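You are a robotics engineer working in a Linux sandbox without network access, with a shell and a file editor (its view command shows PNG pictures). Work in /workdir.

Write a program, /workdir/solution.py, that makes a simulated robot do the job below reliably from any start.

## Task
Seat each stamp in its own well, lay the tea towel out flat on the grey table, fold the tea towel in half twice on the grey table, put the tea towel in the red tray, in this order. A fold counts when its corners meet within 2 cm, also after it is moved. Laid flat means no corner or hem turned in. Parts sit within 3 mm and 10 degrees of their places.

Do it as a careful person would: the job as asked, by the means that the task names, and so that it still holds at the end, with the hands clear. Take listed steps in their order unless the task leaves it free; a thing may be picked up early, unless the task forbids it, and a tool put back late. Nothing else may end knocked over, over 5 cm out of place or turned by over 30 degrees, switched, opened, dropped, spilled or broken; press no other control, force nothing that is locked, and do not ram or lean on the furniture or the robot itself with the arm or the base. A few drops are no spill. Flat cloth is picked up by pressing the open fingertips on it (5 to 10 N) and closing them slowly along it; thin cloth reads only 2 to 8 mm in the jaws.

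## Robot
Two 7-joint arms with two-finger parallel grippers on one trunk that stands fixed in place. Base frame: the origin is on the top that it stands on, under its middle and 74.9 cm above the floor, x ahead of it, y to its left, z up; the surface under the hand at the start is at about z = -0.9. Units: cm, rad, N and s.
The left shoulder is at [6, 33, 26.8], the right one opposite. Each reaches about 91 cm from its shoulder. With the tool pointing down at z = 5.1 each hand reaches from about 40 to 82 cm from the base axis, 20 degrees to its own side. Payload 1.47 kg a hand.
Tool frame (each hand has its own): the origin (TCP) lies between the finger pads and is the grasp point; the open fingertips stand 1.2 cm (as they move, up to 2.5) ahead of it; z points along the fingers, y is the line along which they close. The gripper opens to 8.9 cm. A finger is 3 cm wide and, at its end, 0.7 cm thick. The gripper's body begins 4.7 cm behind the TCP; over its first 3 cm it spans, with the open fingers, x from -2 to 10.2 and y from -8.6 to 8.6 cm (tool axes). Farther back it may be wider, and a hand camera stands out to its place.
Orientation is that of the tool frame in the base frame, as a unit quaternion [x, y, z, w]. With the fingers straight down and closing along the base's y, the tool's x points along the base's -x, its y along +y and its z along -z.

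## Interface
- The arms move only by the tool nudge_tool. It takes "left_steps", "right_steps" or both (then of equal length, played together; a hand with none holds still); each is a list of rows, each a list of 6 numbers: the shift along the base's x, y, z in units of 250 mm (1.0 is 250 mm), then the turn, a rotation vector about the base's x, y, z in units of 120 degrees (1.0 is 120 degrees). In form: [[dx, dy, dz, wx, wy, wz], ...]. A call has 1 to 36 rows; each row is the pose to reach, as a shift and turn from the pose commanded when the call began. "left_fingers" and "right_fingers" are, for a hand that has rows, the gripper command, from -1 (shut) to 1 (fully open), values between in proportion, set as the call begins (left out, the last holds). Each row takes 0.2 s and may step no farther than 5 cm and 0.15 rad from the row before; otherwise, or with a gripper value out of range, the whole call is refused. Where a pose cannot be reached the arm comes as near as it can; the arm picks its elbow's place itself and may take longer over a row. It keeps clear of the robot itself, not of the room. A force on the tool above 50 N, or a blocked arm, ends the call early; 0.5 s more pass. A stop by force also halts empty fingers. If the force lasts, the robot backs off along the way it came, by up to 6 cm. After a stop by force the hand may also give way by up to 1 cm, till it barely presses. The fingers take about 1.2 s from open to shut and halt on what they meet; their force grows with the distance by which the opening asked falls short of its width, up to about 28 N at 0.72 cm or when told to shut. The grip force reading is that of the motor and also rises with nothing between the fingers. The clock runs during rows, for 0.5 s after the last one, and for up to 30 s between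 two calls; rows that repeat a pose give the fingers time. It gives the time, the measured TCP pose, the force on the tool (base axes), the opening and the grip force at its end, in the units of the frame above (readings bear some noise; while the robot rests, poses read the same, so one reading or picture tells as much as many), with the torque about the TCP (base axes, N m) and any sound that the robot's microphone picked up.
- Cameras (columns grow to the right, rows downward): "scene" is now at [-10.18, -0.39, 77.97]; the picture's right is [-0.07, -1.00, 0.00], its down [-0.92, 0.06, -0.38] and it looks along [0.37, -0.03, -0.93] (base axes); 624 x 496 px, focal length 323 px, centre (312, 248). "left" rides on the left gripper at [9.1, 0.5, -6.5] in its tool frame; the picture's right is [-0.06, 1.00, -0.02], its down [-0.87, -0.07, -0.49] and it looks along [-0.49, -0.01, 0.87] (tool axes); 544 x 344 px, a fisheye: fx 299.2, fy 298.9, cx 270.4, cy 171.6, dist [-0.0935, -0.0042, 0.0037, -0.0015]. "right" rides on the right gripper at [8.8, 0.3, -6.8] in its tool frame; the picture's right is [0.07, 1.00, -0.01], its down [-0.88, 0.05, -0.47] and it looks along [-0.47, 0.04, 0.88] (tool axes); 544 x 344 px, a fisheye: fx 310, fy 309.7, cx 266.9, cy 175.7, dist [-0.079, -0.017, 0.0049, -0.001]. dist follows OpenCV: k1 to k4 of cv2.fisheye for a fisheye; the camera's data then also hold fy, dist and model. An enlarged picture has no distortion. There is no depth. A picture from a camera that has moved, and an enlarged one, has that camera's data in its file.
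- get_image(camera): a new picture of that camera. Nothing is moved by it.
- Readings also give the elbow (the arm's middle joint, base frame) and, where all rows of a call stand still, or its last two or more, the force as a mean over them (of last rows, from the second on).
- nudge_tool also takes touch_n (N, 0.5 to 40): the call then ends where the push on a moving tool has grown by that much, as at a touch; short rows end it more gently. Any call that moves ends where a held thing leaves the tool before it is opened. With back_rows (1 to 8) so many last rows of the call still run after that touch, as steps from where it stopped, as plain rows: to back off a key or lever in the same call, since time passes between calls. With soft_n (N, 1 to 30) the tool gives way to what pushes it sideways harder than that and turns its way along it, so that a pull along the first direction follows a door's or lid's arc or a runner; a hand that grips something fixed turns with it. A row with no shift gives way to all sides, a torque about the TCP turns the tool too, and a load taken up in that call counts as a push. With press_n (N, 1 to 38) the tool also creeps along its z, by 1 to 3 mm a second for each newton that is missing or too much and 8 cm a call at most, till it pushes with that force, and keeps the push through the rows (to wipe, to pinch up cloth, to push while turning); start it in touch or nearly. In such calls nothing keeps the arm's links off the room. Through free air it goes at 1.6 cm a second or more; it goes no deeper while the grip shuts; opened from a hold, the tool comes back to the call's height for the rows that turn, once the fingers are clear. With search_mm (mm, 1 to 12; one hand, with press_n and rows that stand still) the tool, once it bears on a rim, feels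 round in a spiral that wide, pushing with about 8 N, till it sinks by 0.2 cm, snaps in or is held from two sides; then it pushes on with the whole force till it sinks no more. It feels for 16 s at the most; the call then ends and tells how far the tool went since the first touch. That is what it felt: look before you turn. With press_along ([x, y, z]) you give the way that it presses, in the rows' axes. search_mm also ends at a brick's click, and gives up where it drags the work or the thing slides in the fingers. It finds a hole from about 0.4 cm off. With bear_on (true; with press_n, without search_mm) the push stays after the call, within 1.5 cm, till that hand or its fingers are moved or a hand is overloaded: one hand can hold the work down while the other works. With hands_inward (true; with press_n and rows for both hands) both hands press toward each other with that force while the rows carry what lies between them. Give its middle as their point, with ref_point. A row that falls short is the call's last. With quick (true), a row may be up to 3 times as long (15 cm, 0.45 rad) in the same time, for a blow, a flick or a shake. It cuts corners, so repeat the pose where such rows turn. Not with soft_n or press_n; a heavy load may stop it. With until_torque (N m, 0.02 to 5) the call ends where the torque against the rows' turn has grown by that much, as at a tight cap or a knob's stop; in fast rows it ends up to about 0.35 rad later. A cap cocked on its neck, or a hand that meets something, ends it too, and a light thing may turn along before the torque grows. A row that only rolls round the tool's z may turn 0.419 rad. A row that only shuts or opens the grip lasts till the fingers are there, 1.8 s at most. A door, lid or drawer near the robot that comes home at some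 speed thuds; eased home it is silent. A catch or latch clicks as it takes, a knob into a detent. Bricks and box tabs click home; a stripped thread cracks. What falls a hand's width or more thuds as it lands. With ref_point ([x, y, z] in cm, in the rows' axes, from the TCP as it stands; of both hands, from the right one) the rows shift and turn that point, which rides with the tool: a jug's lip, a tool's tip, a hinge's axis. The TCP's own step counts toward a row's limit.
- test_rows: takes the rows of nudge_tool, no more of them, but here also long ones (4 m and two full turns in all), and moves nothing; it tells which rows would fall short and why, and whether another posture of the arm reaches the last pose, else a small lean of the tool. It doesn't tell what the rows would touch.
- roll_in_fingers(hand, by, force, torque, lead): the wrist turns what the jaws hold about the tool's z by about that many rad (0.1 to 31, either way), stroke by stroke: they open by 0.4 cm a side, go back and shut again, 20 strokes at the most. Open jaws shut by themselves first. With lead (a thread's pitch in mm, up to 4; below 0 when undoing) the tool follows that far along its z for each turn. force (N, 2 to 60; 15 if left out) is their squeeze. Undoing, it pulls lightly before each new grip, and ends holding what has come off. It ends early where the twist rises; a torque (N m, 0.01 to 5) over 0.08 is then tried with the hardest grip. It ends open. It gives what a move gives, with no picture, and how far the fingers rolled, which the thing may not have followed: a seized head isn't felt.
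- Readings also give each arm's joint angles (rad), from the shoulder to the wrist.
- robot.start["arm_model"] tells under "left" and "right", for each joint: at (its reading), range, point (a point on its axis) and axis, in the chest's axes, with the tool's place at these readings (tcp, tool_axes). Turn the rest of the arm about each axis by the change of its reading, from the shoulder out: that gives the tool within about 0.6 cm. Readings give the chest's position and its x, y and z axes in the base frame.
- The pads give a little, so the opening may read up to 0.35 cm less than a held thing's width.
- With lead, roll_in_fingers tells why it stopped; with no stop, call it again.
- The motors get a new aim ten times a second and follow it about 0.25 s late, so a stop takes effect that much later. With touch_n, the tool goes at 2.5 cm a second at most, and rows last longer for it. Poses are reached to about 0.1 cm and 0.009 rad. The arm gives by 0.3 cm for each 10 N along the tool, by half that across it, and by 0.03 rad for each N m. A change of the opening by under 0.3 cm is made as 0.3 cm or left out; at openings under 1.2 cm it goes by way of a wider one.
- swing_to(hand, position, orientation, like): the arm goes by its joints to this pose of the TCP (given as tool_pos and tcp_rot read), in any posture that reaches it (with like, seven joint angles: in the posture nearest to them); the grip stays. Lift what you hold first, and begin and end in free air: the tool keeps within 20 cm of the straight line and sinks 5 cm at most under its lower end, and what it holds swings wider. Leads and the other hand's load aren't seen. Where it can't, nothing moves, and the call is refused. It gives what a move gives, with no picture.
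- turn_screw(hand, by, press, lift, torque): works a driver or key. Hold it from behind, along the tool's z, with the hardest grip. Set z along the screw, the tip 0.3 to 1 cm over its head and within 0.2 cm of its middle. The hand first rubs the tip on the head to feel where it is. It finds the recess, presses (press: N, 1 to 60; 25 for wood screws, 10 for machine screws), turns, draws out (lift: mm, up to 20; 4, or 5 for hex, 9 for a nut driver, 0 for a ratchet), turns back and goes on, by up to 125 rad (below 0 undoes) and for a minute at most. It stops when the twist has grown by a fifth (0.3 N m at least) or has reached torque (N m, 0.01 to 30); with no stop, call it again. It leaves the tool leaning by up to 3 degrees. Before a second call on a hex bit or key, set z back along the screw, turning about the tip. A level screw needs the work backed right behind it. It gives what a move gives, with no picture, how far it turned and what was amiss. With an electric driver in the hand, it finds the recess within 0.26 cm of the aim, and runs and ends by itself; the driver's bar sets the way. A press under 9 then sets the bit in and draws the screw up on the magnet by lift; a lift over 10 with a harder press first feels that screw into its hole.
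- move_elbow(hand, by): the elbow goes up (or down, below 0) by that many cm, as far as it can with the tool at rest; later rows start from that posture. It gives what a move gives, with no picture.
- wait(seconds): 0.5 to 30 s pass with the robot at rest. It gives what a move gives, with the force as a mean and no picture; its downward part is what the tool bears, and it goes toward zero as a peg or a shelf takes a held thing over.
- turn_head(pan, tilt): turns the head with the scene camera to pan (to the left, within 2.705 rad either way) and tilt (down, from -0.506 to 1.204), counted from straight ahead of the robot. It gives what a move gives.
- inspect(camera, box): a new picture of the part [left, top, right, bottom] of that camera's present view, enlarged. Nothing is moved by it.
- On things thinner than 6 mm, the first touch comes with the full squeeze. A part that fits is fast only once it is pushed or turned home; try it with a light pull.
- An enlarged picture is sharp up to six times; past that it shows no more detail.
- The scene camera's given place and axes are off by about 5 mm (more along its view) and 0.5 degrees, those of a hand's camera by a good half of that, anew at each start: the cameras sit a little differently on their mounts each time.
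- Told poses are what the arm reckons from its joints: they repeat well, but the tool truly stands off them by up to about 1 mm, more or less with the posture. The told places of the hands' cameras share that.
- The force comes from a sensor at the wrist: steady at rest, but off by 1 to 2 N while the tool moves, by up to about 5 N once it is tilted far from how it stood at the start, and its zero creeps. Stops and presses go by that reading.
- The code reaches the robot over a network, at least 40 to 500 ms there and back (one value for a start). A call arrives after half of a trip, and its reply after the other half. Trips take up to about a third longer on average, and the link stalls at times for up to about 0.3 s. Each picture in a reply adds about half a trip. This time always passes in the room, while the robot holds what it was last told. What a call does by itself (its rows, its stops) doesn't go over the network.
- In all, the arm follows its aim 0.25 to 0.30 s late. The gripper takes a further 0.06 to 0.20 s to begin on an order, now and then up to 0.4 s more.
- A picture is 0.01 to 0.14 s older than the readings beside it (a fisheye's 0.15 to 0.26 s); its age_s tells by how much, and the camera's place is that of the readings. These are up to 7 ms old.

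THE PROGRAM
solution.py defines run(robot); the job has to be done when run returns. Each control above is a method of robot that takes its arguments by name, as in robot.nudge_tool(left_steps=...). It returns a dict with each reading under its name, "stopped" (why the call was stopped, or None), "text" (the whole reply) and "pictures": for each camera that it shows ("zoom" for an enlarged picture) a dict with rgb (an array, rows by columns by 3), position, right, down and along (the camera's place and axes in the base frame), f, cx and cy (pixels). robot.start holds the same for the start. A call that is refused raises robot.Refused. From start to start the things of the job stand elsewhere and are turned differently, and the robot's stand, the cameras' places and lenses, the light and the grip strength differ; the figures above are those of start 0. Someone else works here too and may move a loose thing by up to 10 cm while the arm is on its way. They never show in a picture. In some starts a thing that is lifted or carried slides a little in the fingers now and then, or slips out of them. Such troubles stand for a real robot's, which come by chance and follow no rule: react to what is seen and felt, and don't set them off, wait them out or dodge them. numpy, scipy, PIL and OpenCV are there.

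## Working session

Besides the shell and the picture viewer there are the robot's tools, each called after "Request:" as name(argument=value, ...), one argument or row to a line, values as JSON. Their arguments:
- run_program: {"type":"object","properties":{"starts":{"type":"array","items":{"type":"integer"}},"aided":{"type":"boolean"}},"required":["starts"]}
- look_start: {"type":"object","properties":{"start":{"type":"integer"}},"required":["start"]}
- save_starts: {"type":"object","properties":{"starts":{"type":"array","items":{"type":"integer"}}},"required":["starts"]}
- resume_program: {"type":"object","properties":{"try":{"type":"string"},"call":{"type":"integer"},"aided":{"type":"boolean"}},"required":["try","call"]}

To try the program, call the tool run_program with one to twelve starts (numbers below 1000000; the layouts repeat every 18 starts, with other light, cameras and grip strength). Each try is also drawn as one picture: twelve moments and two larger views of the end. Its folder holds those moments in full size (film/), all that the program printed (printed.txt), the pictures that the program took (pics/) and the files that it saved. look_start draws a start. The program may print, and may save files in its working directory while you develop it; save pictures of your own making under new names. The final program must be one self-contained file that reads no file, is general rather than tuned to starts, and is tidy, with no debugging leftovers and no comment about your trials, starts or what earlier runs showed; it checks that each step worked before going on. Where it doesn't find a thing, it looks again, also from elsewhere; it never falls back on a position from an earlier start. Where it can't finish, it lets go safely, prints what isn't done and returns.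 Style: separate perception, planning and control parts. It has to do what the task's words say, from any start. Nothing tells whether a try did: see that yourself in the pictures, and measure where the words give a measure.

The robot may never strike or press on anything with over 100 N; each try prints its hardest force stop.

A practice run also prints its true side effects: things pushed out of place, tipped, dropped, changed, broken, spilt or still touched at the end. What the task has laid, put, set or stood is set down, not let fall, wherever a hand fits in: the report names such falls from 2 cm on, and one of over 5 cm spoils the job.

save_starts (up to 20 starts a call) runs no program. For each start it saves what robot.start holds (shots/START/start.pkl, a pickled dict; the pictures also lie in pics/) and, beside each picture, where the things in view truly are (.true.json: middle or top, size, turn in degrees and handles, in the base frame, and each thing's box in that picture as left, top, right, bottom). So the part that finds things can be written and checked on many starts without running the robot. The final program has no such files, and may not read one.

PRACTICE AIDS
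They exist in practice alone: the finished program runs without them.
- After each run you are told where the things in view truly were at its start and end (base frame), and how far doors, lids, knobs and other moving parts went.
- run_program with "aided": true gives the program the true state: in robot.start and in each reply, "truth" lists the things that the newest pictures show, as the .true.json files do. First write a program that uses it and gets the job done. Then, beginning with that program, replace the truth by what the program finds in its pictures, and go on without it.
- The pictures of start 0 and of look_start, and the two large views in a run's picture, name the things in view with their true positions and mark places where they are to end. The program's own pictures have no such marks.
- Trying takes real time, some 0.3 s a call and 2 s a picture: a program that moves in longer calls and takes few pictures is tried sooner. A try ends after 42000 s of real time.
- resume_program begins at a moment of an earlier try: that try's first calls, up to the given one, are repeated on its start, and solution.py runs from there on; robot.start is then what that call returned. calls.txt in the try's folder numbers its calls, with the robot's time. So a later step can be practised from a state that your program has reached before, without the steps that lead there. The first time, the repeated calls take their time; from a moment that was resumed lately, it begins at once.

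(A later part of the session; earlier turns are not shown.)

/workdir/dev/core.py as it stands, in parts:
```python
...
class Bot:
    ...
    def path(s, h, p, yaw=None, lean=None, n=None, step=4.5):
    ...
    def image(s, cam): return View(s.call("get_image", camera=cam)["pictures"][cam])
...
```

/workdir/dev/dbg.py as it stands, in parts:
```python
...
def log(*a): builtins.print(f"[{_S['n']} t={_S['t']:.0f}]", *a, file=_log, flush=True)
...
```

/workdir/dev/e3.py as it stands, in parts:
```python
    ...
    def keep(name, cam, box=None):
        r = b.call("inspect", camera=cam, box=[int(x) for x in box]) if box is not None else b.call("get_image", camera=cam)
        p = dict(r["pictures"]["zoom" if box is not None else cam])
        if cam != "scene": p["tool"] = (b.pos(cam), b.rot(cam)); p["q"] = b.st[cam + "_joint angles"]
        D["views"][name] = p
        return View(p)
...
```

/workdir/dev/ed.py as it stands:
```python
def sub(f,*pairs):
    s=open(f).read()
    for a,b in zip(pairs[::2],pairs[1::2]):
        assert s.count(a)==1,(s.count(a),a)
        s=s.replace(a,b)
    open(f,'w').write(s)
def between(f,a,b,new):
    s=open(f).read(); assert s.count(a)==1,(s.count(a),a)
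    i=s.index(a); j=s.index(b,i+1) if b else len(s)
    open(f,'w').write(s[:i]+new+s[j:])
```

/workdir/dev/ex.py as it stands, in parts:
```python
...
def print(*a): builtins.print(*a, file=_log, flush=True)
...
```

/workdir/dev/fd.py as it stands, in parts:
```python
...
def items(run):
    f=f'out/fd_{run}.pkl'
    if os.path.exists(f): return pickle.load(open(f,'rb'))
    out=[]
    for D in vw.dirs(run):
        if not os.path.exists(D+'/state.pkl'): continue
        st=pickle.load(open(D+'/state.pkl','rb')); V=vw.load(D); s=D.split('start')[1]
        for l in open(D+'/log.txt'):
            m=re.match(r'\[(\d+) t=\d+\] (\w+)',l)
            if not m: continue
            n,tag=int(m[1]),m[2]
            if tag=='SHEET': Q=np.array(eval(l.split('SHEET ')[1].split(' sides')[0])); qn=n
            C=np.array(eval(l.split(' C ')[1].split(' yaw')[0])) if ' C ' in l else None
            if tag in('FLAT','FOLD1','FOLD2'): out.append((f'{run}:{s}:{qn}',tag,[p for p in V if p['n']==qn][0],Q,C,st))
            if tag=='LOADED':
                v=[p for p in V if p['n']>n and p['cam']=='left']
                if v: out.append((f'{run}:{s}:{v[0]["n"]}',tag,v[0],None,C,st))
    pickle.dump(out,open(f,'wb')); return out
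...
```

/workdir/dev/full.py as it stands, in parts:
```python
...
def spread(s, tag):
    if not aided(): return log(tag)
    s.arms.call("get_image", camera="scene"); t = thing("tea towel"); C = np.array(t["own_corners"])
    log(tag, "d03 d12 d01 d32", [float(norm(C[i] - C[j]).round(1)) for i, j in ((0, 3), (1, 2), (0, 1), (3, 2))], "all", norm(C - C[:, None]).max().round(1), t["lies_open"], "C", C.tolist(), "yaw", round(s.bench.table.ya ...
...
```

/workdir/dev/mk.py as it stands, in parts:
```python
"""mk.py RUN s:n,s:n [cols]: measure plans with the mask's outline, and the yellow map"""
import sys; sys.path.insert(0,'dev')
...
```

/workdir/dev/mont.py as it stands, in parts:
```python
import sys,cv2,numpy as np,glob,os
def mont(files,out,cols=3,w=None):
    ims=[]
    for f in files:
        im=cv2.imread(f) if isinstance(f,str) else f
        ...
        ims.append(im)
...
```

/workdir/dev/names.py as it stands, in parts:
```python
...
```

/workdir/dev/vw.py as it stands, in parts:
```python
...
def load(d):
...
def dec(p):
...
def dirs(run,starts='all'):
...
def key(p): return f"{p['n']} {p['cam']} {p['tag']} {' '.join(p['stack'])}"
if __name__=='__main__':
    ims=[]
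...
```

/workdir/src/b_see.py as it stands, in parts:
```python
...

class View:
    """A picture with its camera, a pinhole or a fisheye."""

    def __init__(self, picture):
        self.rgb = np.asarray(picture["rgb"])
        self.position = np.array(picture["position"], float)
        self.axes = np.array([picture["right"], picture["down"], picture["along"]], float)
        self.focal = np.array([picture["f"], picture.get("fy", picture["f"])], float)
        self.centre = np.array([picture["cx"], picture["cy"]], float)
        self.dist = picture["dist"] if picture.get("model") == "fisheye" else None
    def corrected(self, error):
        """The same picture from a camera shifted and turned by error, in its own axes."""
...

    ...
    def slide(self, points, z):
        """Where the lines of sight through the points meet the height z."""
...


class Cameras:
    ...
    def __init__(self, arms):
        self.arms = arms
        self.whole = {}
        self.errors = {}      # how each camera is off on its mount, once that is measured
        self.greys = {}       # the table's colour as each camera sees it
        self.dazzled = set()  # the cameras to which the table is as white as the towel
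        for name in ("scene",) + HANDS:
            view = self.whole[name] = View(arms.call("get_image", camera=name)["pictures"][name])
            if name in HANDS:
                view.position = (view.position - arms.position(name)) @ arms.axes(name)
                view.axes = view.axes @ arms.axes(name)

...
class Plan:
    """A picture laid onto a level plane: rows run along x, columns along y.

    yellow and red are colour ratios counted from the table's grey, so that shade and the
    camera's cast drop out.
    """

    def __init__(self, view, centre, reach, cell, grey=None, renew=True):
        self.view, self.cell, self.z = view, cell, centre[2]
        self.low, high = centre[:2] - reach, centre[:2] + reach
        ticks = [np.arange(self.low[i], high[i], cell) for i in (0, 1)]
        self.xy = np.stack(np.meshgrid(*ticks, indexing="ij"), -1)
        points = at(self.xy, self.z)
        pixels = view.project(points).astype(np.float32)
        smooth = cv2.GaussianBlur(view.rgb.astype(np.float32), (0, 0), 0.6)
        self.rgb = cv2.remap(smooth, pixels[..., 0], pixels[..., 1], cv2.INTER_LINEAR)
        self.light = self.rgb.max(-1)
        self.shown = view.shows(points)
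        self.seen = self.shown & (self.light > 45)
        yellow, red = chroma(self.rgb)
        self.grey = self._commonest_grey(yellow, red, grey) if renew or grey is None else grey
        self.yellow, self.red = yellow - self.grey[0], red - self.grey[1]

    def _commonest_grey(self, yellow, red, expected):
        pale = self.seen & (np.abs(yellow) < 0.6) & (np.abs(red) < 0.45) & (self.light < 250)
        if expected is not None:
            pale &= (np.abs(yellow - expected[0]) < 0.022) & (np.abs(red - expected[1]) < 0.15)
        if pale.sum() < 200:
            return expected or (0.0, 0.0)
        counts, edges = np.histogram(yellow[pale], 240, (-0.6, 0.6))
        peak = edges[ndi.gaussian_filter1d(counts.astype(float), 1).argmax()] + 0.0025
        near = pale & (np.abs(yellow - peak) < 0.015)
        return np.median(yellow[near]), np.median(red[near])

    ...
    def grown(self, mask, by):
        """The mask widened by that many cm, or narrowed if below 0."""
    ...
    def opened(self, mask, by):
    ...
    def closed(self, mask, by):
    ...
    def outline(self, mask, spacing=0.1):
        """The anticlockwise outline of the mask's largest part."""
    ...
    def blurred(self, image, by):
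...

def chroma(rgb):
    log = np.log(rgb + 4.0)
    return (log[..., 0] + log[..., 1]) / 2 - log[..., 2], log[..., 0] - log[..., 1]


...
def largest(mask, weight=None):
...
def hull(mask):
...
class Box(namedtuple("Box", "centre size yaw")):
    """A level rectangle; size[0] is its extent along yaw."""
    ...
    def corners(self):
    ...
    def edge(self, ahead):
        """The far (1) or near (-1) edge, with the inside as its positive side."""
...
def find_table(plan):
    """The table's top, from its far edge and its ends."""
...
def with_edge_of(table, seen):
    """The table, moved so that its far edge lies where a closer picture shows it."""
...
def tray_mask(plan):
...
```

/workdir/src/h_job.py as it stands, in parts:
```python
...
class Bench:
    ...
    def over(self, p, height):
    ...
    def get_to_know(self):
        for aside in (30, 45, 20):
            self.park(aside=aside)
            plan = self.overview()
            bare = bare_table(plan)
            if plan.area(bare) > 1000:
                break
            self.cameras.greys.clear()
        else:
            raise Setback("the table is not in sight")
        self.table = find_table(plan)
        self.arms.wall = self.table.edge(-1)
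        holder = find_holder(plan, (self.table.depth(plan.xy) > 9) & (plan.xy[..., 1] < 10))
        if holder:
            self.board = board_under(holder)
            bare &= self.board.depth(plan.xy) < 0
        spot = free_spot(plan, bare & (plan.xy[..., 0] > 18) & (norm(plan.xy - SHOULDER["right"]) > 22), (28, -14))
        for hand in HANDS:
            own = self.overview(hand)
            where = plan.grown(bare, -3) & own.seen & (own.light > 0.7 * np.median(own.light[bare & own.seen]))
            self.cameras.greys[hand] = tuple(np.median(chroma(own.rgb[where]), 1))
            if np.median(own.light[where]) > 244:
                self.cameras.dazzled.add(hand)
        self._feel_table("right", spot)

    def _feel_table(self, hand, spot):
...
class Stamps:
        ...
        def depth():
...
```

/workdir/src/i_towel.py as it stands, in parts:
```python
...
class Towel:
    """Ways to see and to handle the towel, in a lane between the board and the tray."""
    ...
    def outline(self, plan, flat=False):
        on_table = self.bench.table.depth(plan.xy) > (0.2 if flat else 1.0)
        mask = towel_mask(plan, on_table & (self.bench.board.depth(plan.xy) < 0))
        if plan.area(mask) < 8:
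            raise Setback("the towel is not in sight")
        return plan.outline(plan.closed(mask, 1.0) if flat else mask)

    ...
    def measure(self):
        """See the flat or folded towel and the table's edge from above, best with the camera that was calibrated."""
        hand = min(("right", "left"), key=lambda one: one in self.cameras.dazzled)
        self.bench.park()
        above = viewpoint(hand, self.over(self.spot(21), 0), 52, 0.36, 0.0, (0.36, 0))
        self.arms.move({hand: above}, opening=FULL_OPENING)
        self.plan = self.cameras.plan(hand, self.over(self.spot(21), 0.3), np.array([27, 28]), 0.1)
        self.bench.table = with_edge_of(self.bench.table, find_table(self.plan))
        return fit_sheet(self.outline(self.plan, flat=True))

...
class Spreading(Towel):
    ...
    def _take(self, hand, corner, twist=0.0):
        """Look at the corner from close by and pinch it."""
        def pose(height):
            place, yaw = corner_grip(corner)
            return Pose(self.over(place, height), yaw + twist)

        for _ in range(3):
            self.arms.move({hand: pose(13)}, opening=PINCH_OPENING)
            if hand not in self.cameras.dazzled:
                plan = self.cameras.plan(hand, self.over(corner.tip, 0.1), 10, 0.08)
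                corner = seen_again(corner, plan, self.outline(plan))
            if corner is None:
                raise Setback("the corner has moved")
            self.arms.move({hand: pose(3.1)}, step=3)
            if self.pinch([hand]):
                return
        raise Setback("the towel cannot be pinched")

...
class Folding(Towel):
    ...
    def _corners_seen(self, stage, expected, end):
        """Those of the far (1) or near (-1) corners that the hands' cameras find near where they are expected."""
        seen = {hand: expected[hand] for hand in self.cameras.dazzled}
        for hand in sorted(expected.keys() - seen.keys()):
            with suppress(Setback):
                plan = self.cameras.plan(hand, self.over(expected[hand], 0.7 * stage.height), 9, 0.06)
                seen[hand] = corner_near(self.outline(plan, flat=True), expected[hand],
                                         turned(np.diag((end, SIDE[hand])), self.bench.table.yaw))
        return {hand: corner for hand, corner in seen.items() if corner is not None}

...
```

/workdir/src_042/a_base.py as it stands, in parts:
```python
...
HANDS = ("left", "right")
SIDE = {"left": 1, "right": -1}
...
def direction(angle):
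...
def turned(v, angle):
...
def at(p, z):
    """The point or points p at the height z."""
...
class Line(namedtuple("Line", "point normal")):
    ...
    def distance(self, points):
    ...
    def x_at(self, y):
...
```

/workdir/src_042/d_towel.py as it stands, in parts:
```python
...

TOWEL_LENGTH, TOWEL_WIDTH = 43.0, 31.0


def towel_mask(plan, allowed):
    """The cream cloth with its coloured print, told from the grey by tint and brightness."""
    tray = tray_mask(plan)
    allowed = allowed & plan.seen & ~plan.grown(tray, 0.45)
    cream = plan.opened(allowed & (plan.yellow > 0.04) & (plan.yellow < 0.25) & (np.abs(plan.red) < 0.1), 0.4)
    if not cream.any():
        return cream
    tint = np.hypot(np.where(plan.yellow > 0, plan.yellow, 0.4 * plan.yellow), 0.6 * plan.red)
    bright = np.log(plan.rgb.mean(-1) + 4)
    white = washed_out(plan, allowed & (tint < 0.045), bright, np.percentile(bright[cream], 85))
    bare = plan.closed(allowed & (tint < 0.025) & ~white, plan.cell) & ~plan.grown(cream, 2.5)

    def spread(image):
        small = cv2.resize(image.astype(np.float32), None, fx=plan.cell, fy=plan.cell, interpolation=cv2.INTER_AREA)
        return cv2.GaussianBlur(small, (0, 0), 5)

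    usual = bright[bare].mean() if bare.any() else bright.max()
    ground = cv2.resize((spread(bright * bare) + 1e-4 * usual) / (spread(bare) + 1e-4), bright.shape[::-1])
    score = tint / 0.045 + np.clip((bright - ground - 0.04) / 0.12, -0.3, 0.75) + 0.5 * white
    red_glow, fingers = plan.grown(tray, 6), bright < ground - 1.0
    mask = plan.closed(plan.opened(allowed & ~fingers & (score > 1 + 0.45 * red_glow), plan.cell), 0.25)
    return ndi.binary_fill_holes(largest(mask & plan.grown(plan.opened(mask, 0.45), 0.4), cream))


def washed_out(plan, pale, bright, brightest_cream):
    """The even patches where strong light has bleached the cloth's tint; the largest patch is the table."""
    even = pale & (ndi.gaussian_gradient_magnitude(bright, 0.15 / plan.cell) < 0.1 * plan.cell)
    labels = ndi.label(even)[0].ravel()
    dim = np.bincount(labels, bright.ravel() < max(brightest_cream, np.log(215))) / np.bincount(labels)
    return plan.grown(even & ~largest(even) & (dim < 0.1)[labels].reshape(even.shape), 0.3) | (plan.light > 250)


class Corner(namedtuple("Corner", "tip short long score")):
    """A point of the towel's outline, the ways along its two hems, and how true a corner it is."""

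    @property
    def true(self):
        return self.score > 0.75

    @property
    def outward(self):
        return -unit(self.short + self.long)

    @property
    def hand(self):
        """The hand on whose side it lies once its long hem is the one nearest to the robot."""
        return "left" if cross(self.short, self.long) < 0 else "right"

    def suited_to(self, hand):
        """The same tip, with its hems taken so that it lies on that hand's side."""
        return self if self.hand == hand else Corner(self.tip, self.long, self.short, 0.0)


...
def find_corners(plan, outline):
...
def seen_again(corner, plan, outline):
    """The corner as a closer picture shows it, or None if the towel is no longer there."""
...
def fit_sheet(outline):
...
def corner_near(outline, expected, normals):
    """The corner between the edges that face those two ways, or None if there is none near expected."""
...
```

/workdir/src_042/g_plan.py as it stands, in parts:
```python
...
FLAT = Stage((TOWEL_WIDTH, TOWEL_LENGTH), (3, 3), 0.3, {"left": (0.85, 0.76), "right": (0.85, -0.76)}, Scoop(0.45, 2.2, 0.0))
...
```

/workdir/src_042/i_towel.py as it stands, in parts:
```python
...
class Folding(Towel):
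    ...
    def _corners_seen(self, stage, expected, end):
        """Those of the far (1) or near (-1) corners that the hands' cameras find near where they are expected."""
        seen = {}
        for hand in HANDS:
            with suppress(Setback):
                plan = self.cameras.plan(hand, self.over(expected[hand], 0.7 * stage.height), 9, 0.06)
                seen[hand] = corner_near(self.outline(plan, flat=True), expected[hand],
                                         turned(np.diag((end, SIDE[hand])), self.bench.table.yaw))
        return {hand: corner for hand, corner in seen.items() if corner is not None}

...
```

View /workdir/out/m.png

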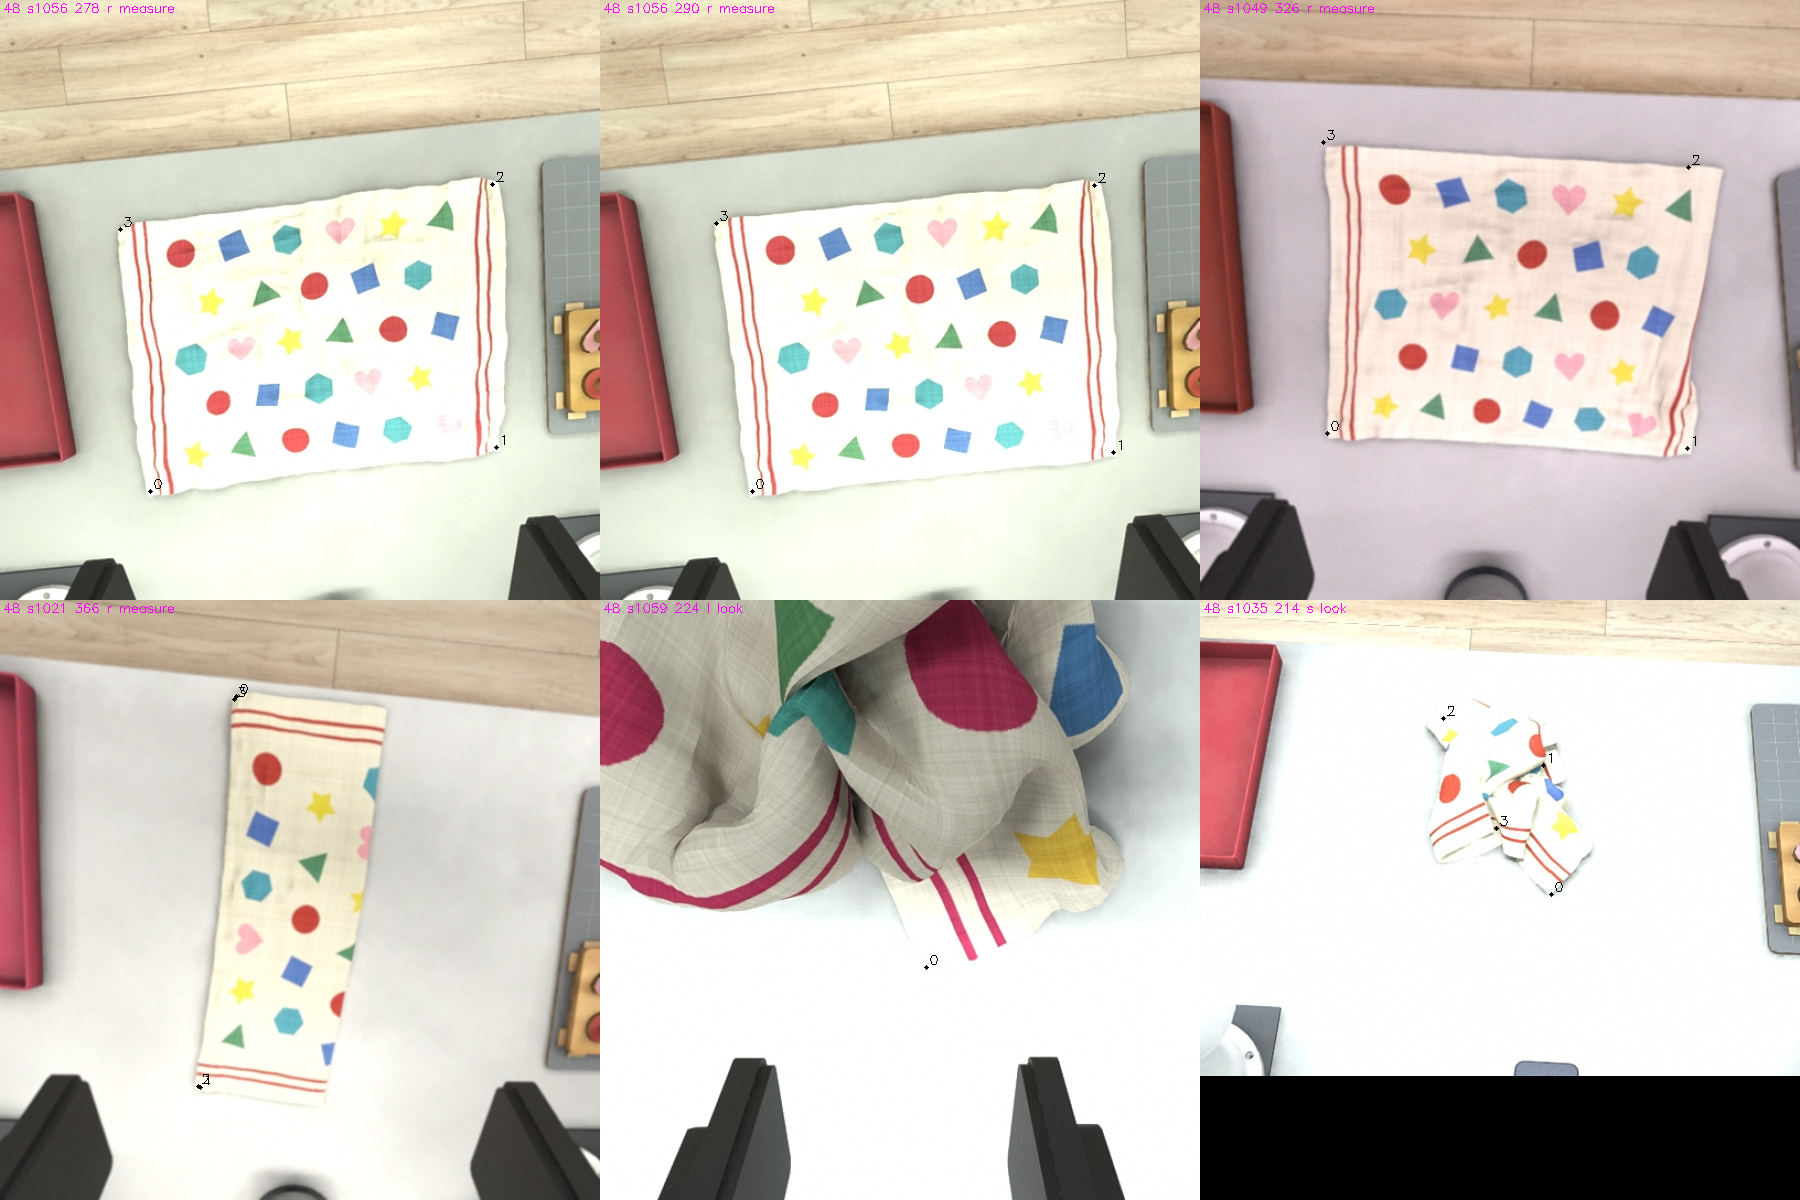

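```bash
cd /workdir && cat > dev/t44.py <<'E'
import sys,re,glob
for r in sys.argv[1:]:
    for f in sorted(glob.glob(f'runs/{int(r):03d}_*/log.txt')):
        ev=[]
        for l in open(f):
            m=re.match(r'\[(\d+) t=\d+\] (SETBACK (.*?) (\[.*\])|FLAT|FOLD1|FOLD2|LOADED|STAMPS DONE)',l)
            if not m: continue
            if m[3]:
                if re.search('set_down|_pick|_seat|_carry',m[4]): continue
                ev.append('!'+re.sub(r'stopped in row \d+ ','',m[3]).replace('the ','')[:28])
            else: ev.append({'FLAT':'F','FOLD1':'1','FOLD2':'2','LOADED':'L','STAMPS DONE':''}[m[2]])
        if any(e.startswith('!') for e in ev): print(f[5:-8],' '.join(ev))
E
python3 dev/t44.py 33 34 35 36 37 38 39 40 41 48; grep -h 'PINCH' runs/048_start1021/log.txt | cut -c1-70 | awk '{print $1,$(NF-1)}' | tr '\n' ' '; echo;  grep -h 'PINCH' runs/041_start*/log.txt | awk '{print $(NF-1)}' | tr '\n' ' '
```

```text
034_start2 1 !enough
037_start1 F 1 !towel's corners do not meet
037_start10 !a corner or a hem is turned  F 1 2 L
037_start14 F 1 !towel's corners do not meet
037_start16 !no long hem was found !no long hem was found
037_start17 F 1 2 !fingers do not reach towel !(left hand): force on tool p !(right hand): force on tool 
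037_start3 F 1 !towel is not in sight 2 !towel's corners do not meet
037_start5 !a corner or a hem is turned  F 1 2 L
037_start8 !no long hem was found !no corner was free
037_start9 !a corner or a hem is turned  F 1 !towel's corners do not meet
038_start21 !hands would meet !no corner was free !no long hem was found !(left hand): held thing left
038_start24 F 1 !towel is not in sight !towel is not in sight 2 L
038_start25 !towel is not in sight !a corner or a hem is turned  !(left hand): held thing left F 1 2 L
038_start26 !a corner or a hem is turned  !no long hem was found !no corner was free !corner has moved
038_start27 !towel did not open !(right hand): held thing lef !towel cannot be pinched !hands would meet !(right hand): held thing lef !towel cannot be pinched !hands would meet F 1 2 L
038_start35 F 1 2 !(left hand): held thing left !towel is not in fingers
039_start39 !not seated: round
039_start41  F 1 2 !towel does not come to table !towel did not open !hands would meet F 1 2 L 
039_start44 !not seated: star
039_start48  F 1 !towel is not in sight 2 L 
039_start50 !not seated: star
040_start44 !toppled on purpose !stamp is not in fingers !not seated: square
040_start55 !toppled on purpose !(right hand): arm was blocke
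040_start56 !(right hand): held thing lef !right elbow has no room
040_start57 !toppled on purpose 
040_start58 !toppled on purpose !stamp is not in fingers !stamp is not in fingers 
040_start59 !toppled on purpose !stamp is not in fingers !stamp is not in fingers !stamp is not in fingers !stamp is not in fingers 
040_start61 !(right hand): held thing lef 
040_start62 !toppled on purpose !stamp is not in fingers !stamp is not in fingers !stamp is not in fingers !stamp is not in fingers !not seated: square
040_start63 !toppled on purpose !stamp is not in fingers !stamp is not in fingers !stamp is not in fingers !stamp is not in fingers !stamp is not in fingers !stamp is not in fingers !not seated: hexagon
041_start68 !not seated: triangle, hexago
048_start1021  F 1 !towel's corners do not meet !towel did not open !towel did not open !towel did not open
048_start1035  !towel is not in sight !towel is not in sight !towel is not in sight !towel is not in sight
048_start1049  F !towel's corners do not meet !this is not a long hem !a corner has only now come f !hands would meet !hands would meet
048_start1056  !towel did not open !towel did not open !this is not a long hem !a corner has only now come f
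048_start1059  !corner has moved !corner has moved !corner has moved !corner has moved
[216 0.28, [229 0.32, [252 0.24, [397 0.24, [413 0.28, [436 0.68, [483 0.24, [498 0.28, [521 0.36, [569 0.28, [585 0.28, [608 0.28, 
0.24, 0.36, 0.24, 0.23, 0.39, 0.23, 0.24, 0.27, 0.24, 0.24, 0.41, 0.28, 0.24, 0.49, 0.24, 0.23, 0.48, 0.27, 0.24, 0.28, 0.24, 0.31, 0.27, 0.27, 0.28, 0.32, 0.28, 0.23, 0.39, 0.23, 0.24, 0.4, 0.24, 
```

```bash
cd /workdir && cat dev/b.sh; grep -n "views.pkl" -B12 -A6 dev/dbg.py 2>/dev/null | head -50; ls dev; cat dev/t39.py | head -30
```

```text
cd /workdir; cat src/*.py dev/dbg.py "$@" > solution.py && python3 dev/names.py solution.py; date
15-    if _S["n"] == 0: _keep(self.robot.start)
16-    before = {a: b for a, b in self.readings.items() if a.startswith(("left", "right"))}
17-    r = _call0(self, name, **k)
18-    if "left_tool_pos" in r:
19-        with open("moves.pkl", "ab") as f: pickle.dump(dict(n=_S["n"] + 1, name=name, args=k, before=before, after={a: b for a, b in r.items() if a.startswith(("left", "right", "t", "stopped")) and a != "truth"}), f)
20-    _S["n"] += 1; _keep(r); _S["t"] = r.get("t", _S["t"])
21-    if r.get("stopped") and "touch_n" not in k: log("  STOP", r["stopped"])
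22-    if name == "inspect":
23-        p = dict(r["pictures"]["zoom"]); p["rgb"] = cv2.imencode(".png", np.asarray(p["rgb"]))[1]
24-        st = [f.name for f in traceback.extract_stack()[-7:-2]]
25-        p.update(n=_S["n"], cam=k["camera"], truth={a[0]: b for a, b in _S["truth"].items()}, stack=st, tag=_S["tag"],
26-                 readings={a: b for a, b in self.readings.items() if a.startswith(("left", "right"))})
27:        with open("views.pkl", "ab") as f: pickle.dump(p, f)
28-    return r
29-Arms.call = _call
30-_move0 = Arms.move
31-def _move(self, routes, *a, **k):
32-    s = _move0(self, routes, *a, **k)
33-    if not s and "press_n" not in k:
b.sh
cloth.py
cn.py
core.py
dbg.py
dl.py
dm.py
ds.py
e1.py
e10.py
e11.py
e12.py
e13.py
e14.py
e15.py
e16.py
e17.py
e2.py
e20.py
e21.py
e22.py
e23.py
e24.py
e3.py
e4.py
e5.py
e6.py
e7.py
e8.py
e8lib.py
e9.py
ed.py
ex.py
f2.py
fake.py
fd.py
fit.py
full.py
hl.py
i_towel_025.py.bak
ik.py
lib.py
mk.py
mont.py
mv.py
names.py
ov.py
rel.py
rp.py
sl.sh
st.py
state.py
t1.py
t10.py
t11.py
t12.py
t13.py
t14.py
t15.py
t16.py
t17.py
t18.py
t19.py
t2.py
t20.py
t21.py
t22.py
t23.py
t24.py
t25.py
t26.py
t27.py
t28.py
t3.py
t30.py
t31.py
t32.py
t33.py
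t34.py
t35.py
t36.py
t37.py
t38.py
t39.py
t4.py
t40.py
t41.py
t42.py
t43.py
t44.py
t5.py
t6.py
t7.py
t8.py
t9.py
tab.py
trace.py
vw.py
"""corner sightings against truth: truth-seen | truth-expected"""
import sys,re,numpy as np
sys.path.insert(0,'dev')
from vw import dirs
rows={}
for run in sys.argv[1:]:
  for D in dirs(run):
    st=0;s=re.findall(r'start(\d+)',D)[0]
    for l in open(D+'/log.txt'):
        tag=l.split('] ')[1].split()[0] if '] ' in l else ''
        if tag=='FLAT': st=1
        if tag=='FOLD1': st=2
        if tag=='FOLD2': st=3
        if tag=='SEEN':
            end=int(l.split('SEEN ')[1].split()[0]); L=eval(l.split('SEEN ')[1].split(' ',1)[1])
            if len(L)==2:
              for h,(d,ts) in zip('lr',L):
                t=np.mean(ts,0) if ts else np.full(2,np.nan)
                rows.setdefault((st,end,h),[]).append(np.r_[int(s),t,t+d,d])
np.set_printoptions(precision=1,suppress=True,linewidth=200)
for k in sorted(rows):
    R=np.array(rows[k]); print(k,len(R))
    if k[1]==-1:
        if np.isfinite(R[:,1]).sum()>3:
            for n,i in (('t-seen x',1),('t-exp  x',3),('t-seen y',2),('t-exp  y',4)): print('  ',n,R[:,i])
        else: print('   s-exp x',R[:,5]); print('   s-exp y',R[:,6]); print('  ',R[:,0])
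    elif np.isfinite(R[:,1]).sum()>3: print('   med',np.nanmedian(R[:,1:5],0),'sd',np.nanstd(R[:,1:5],0))
```

```bash
cd /workdir && nproc && cp -r src src_048 && cat > dev/t45.py <<'E'
"""t45.py SRC gains [kinds]: towel perception under added gain -> out/reg_SRC.pkl"""
import sys,glob,pickle,re,os
os.environ['OMP_NUM_THREADS']='1'; os.environ['OPENBLAS_NUM_THREADS']='1'
sys.path.insert(0,'dev')
from vw import *
SRC=os.environ.get('SRC','src')
for _f in sorted(glob.glob(f'/workdir/{SRC}/*.py')): exec(compile(open(_f).read(),_f,'exec'))
cv2.setNumThreads(1)
def kind(p):
    k=' '.join(p['stack'])
    for n,r in (('measure','measure plan'),('look',' look plan'),('take','_take plan'),('seen','_corners_seen plan')):
        if k.endswith(r): return n
def make(d,p,g):
    T,B,z,err,greys=pickle.load(open(d+'/state.pkl','rb')); T,B=Box(*T),Box(*B); k=kind(p)
    q=dec(p)
    if g!=1: q['rgb']=np.uint8(np.clip(np.minimum(q['rgb']*g,255)+np.random.default_rng(0).normal(0,0.8,q['rgb'].shape),0,255))
    v=View(q); h,w=v.rgb.shape[:2]; c=v.slide(v.position+np.r_[(np.array([w/2,h/2])-v.centre)/v.focal,1]@v.axes,z)
    v=v.corrected(err.get(p['cam'],np.zeros(6))); C=np.array(p['truth']['tea towel']['own_corners'])
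    lane=max(B.corners()[:,1].max()+25,0)
    if k=='look': pl=Plan(v,at((37,lane+2),z),np.array([29,33]),0.125,greys[p['cam']])
    elif k=='measure': pl=Plan(v,at((T.edge(1).x_at(lane)-21,lane),z+.3),np.array([27,28]),0.1,greys[p['cam']]); T=with_edge_of(T,find_table(pl))
    elif k=='take': pl=Plan(v,at(c,z+.1),10,0.08,greys[p['cam']])
    else: pl=Plan(v,at(C[norm(C[:,:2]-c[:2]).argmin()],z+.3),9,0.06,greys[p['cam']],False)
    flat=k in('measure','seen')
    class S: pass
    s=S(); s.bench=S(); s.bench.table,s.bench.board=T,B
    return pl,T,C,lambda: Towel.outline(s,pl,flat)
def one(d,p,g):
    k=kind(p)
    try:
        pl,T,C,o=make(d,p,g); o=o()
        if k=='measure': s=fit_sheet(o); return np.vstack([s.corners,[T.edge(1).x_at(-15),T.edge(1).x_at(15)]]),s.gaps
        if k=='seen':
            e=pl.xy.mean((0,1)); return corner_near(o,e,turned(np.diag((1 if T.edge(1).distance(e)<6 else -1,SIDE[p['cam']])),T.yaw))
        return [(c.tip,c.score,c.hand) for c in find_corners(pl,o)]
    except (Setback,ValueError,IndexError,cv2.error) as e: return None
def job(d):
    out={}
    if not os.path.exists(d+'/state.pkl'): return out
    for p in load(d):
        if kind(p) in KINDS and 'tea towel' in p['truth']:
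            for g in GAINS:
                if g==1 or '041' in d: out[d[5:],p['n'],kind(p),g]=(one(d,p,g),np.array(p['truth']['tea towel']['own_corners']))
    return out
if __name__=='__main__':
    from multiprocessing import Pool
    GAINS=eval(sys.argv[1]); KINDS=sys.argv[2].split(',') if len(sys.argv)>2 else ('measure','look','take','seen'); R={}
    with Pool(os.cpu_count()) as P:
        for o in P.imap_unordered(job,dirs(41)+dirs(48)+dirs(39)): R.update(o)
    pickle.dump(R,open(f'out/reg_{SRC}.pkl','wb')); print(len(R))
E
cat > dev/t46.py <<'E'
"""compare out/reg_X with the reference at gain 1"""
import sys,pickle,numpy as np
norm=lambda v:np.linalg.norm(v,axis=-1)
A=pickle.load(open('out/reg_src_048.pkl','rb')); B=pickle.load(open(f'out/reg_{sys.argv[1]}.pkl','rb')); N=int(sys.argv[2]) if len(sys.argv)>2 else 0
def found(r,C): return {i for i,c in enumerate(C) for t,s,h in r or [] if s>0.75 and norm(t-c[:2])<2}
S={}
for (d,n,k,g),(r,C) in B.items():
    ref=A[d,n,k,1][0]
    if k=='measure': e=9 if r is None or ref is None else np.abs(r[0]-ref[0]).max()
    elif k=='seen': e=0 if r is None and ref is None else 9 if r is None else -9 if ref is None else norm(r-ref)
    else: e=len(found(ref,C))-len(found(r,C))+(9 if r is None else 0)
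    S.setdefault((k,g),[]).append((e,f"{int(d[:3])}:{d.split('start')[1]}:{n}"))
for (k,g),L in sorted(S.items()):
    e=np.array([a for a,_ in L]); print(k,g,len(e),'>0.35:',(e>0.35).sum(),'>0.9:',(e>0.9).sum(),'none',(e>8).sum(),'gained',(e<0).sum(),' '.join(f'{b}={a:.1f}' for a,b in sorted(L)[::-1][:N] if a>0.35))
E
time SRC=src_048 python3 dev/t45.py '(1,1.2,1.4)' 2>&1 | tail -3; python3 dev/t46.py src_048
```

```text
2
1500
look 1 131 >0.35: 0 >0.9: 0 none 0 gained 0 
look 1.2 33 >0.35: 0 >0.9: 0 none 0 gained 0 
look 1.4 33 >0.35: 11 >0.9: 11 none 0 gained 0 
measure 1 348 >0.35: 0 >0.9: 0 none 0 gained 0 
measure 1.2 135 >0.35: 17 >0.9: 15 none 6 gained 0 
measure 1.4 135 >0.35: 105 >0.9: 101 none 87 gained 0 
seen 1 272 >0.35: 0 >0.9: 0 none 0 gained 0 
seen 1.2 110 >0.35: 9 >0.9: 8 none 8 gained 0 
seen 1.4 110 >0.35: 37 >0.9: 37 none 34 gained 0 
take 1 127 >0.35: 4 >0.9: 4 none 4 gained 0 
take 1.2 33 >0.35: 2 >0.9: 2 none 1 gained 0 
take 1.4 33 >0.35: 17 >0.9: 17 none 2 gained 0 
real	1m23.385s
user	2m37.585s
sys	0m6.323s
```

```bash
cd /workdir && cat > /tmp/p.py <<'E'
import sys; sys.path.insert(0,'dev')
from ed import *
sub('src/b_see.py','''        self.dazzled = set()  # the cameras to which the table is as white as the towel
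''','',
'''    camera's cast drop out.
''','''    camera's cast drop out. Where there is glare, a channel is at the top of its range and gives no tint.
''',
'''        yellow, red = chroma(self.rgb)
        self.grey = self._commonest_grey(yellow, red, grey) if renew or grey is None else grey
        self.yellow, self.red = yellow - self.grey[0], red - self.grey[1]
''','''        self.glare = self.light > GLARE
        log = np.log(self.rgb + 4.0)
        self.grey = self._commonest_grey(*chroma(log), grey) if renew or grey is None else grey
        log -= (self.grey[1] / 2, -self.grey[1] / 2, -self.grey[0])
        self.yellow, self.red = chroma(np.where(self.rgb > GLARE, log.max(-1, keepdims=True), log))
''',
' & (self.light < 250)',' & ~self.glare',
'''def chroma(rgb):
    log = np.log(rgb + 4.0)
''','''def chroma(log):
''',
'''class View:
''','''GLARE = 249


class View:
''')
between('src/h_job.py','            where = plan.grown(bare, -3)','        self._feel_table("right"','''            where = plan.grown(bare, -3) & own.seen & (own.light > 0.7 * np.median(own.light[bare & own.seen]))
            where &= own.light <= max(GLARE, np.percentile(own.light[where], 3))
            self.cameras.greys[hand] = tuple(np.median(chroma(np.log(own.rgb[where] + 4.0)), 1))
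''')
sub('src/i_towel.py','''        hand = min(("right", "left"), key=lambda one: one in self.cameras.dazzled)
''','''        hand = "right"
''','''            if hand not in self.cameras.dazzled:
                plan = self.cameras.plan(hand, self.over(corner.tip, 0.1), 10, 0.08)
                corner = seen_again(corner, plan, self.outline(plan))
''','''            plan = self.cameras.plan(hand, self.over(corner.tip, 0.1), 10, 0.08)
            corner = seen_again(corner, plan, self.outline(plan))
''','''        seen = {hand: expected[hand] for hand in self.cameras.dazzled}
        for hand in sorted(expected.keys() - seen.keys()):
''','''        seen = {}
        for hand in HANDS:
''','(self.bench.board.depth(plan.xy) < 0))','(self.bench.board.depth(plan.xy) < 0), flat)')
between('src/d_towel.py','TOWEL_LENGTH, TOWEL_WIDTH = ','class Corner(','''TOWEL_LENGTH, TOWEL_WIDTH = 43.0, 31.0
HEM = 1.9             # from a short edge to the nearer of its two stripes


def towel_mask(plan, allowed, flat):
    """The cream cloth with its coloured print, told from the grey by tint and brightness."""
    tray = tray_mask(plan)
    allowed = allowed & plan.seen & ~plan.grown(tray, 0.45)
    cream = plan.opened(allowed & (plan.yellow > 0.04) & (plan.yellow < 0.25) & (np.abs(plan.red) < 0.1), 0.4)
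    tint = np.hypot(np.where(plan.yellow > 0, plan.yellow, 0.4 * plan.yellow), 0.6 * plan.red)
    printed = allowed & printed_area(plan, plan.grown(allowed, -0.5) & (plan.light > 110) & (tint > 0.2), cream, flat)
    bright = np.log(plan.rgb.mean(-1) + 4)
    table, white = even_patches(plan, allowed & (tint < 0.045), bright, printed)
    bare = plan.closed(allowed & (tint < 0.025) & ~white, plan.cell) & ~plan.grown(cream | printed, 2.5)

    def spread(image):
        small = cv2.resize(image.astype(np.float32), None, fx=plan.cell, fy=plan.cell, interpolation=cv2.INTER_AREA)
        return cv2.GaussianBlur(small, (0, 0), 5)

    usual = bright[bare].mean() if bare.any() else bright.max()
    ground = cv2.resize((spread(bright * bare) + 1e-4 * usual) / (spread(bare) + 1e-4), bright.shape[::-1])
    score = tint / 0.045 + np.clip((bright - ground - 0.04) / 0.12, -0.3, 0.75) + 0.5 * (white | plan.glare & ~table)
    score[plan.glare & printed] = 2
    red_glow, fingers = plan.grown(tray, 6), bright < ground - 1.0
    mask = plan.closed(plan.opened(allowed & ~fingers & (score > 1 + 0.45 * red_glow), plan.cell), 0.25)
    return ndi.binary_fill_holes(largest(mask & plan.grown(plan.opened(mask, 0.45), 0.4), printed))


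def printed_area(plan, coloured, cream, flat):
    """Where the towel must be even if glare hides it: between its figures, and a hem's width beside its stripes."""
    red = coloured & (plan.red > 0.25)
    slope = np.gradient(plan.blurred(red, 0.15))
    twice = (slope[0] + 1j * slope[1]) ** 2
    grain = (plan.blurred(twice.real, 0.7) + 1j * plan.blurred(twice.imag, 0.7)) / (plan.blurred(abs(twice), 0.7) + 1e-9)
    stripes = red & (abs(grain) > 0.6) & ~plan.grown(plan.opened(red, 0.5), 0.5)
    cloth = coloured | cream
    for by in np.linspace(-HEM, HEM, 9):
        cells = np.argwhere(stripes) + np.int32(np.rint(by / plan.cell * direction(np.angle(grain[stripes]) / 2)))
        cloth[tuple(np.clip(cells, 0, np.array(cloth.shape) - 1).T)] = True
    cloth &= largest(plan.grown(cloth, 2.5), cloth)
    return hull(cloth) if flat else plan.closed(cloth, 4)


def even_patches(plan, pale, bright, printed):
    """Of the even patches without tint: the table, and those where strong light has bleached the cloth."""
    even = pale & (ndi.gaussian_gradient_magnitude(bright, 0.15 / plan.cell) < 0.1 * plan.cell)
    labels = ndi.label(even)[0]

    def areas(mask):
        return np.bincount(labels.ravel(), mask.ravel())[labels] * plan.cell ** 2

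    table = even & (areas(~plan.grown(printed, 3)) > 5)
    return plan.grown(table, 0.3), plan.grown(even & ~table & (areas(bright < np.log(235)) < 0.1 * areas(even)), 0.3)


''')
E
python3 /tmp/p.py && time python3 dev/t45.py '(1,1.2,1.4)' 2>&1 | tail -3; python3 dev/t46.py src 12
```

```text
1500
look 1 131 >0.35: 3 >0.9: 3 none 0 gained 4 48:1021:402=1.0 48:1021:206=1.0 41:25:203=1.0
look 1.2 33 >0.35: 0 >0.9: 0 none 0 gained 0 
look 1.4 33 >0.35: 0 >0.9: 0 none 0 gained 0 
measure 1 348 >0.35: 5 >0.9: 4 none 3 gained 0 48:1056:290=19.8 48:1056:388=14.2 48:1021:366=10.0 41:47:307=1.8 48:1056:375=0.5
measure 1.2 135 >0.35: 7 >0.9: 3 none 0 gained 0 41:47:307=1.9 41:47:319=1.6 41:66:322=0.9 41:69:384=0.7 41:69:512=0.5 41:69:349=0.4 41:67:267=0.4
measure 1.4 135 >0.35: 78 >0.9: 40 none 1 gained 0 41:67:380=9.2 41:70:271=8.0 41:64:291=5.0 41:64:401=4.5 41:65:324=4.1 41:70:291=4.1 41:64:315=3.8 41:64:303=3.7 41:70:389=3.5 41:67:329=3.4 41:41:482=3.1 41:41:492=3.1
seen 1 272 >0.35: 0 >0.9: 0 none 0 gained 0 
seen 1.2 110 >0.35: 3 >0.9: 3 none 2 gained 0 41:71:361=9.0 41:25:346=9.0 41:67:353=2.5
seen 1.4 110 >0.35: 16 >0.9: 11 none 7 gained 0 41:71:361=9.0 41:70:348=9.0 41:69:406=9.0 41:67:353=9.0 41:67:351=9.0 41:65:387=9.0 41:25:346=9.0 41:67:336=1.6 41:65:389=1.4 41:47:343=1.3 41:71:363=1.0 41:69:408=0.8
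take 1 127 >0.35: 4 >0.9: 4 none 4 gained 0 48:1035:289=9.0 48:1035:265=9.0 48:1035:241=9.0 48:1035:217=9.0
take 1.2 33 >0.35: 0 >0.9: 0 none 0 gained 0 
take 1.4 33 >0.35: 1 >0.9: 1 none 0 gained 0 41:69:249=1.0
real	1m40.302s
user	3m12.530s
sys	0m4.769s
```

```bash
cd /workdir && cat > dev/t47.py <<'E'
"""t47.py run:start:n:gain,... cols width"""
import sys; sys.path.insert(0,'dev')
import t45; from t45 import *
ims=[]; w=int(sys.argv[3]); keep={}
pa=t45.printed_area
def pa2(*a): keep['p']=pa(*a); return keep['p']
t45.printed_area=pa2
for item in sys.argv[1].split(','):
    r,s,n,g=item.split(':'); d=dirs(r,s)[0]; p=[p for p in load(d) if p['n']==int(n)][0]
    pl,T,C,o=make(d,p,float(g)); k=w/pl.rgb.shape[1]; im=cv2.resize(np.uint8(pl.rgb[...,::-1]),None,fx=k,fy=k)
    px=lambda q:np.int32((np.asarray(q)[...,:2]-pl.low)/pl.cell*k)[...,::-1].copy()
    try:
        o=o(); cv2.polylines(im,[px(pl.outline(keep['p']))],True,(255,160,0),1); cv2.polylines(im,[px(o)],True,(0,0,0),1)
    except Exception as e: print(item,repr(e))
    cv2.polylines(im,[px(T.corners())],True,(0,160,0),1)
    for c in px(C): cv2.circle(im,tuple(map(int,c)),3,(255,0,255),-1)
    im=im[::-1,::-1].copy(); cv2.putText(im,item,(3,12),0,0.42,(255,0,255),1); ims.append(im)
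mont(ims,'out/m.png',int(sys.argv[2]))
E
python3 dev/t47.py 41:47:307:1,41:66:322:1.2,41:67:380:1.4,41:70:271:1.4,41:64:291:1.4,41:41:482:1.4,41:71:361:1.2,41:25:346:1.2,41:67:353:1.2,41:69:406:1.4,48:1021:366:1,48:1035:214:1 4 420
```

```text
(no output)
```

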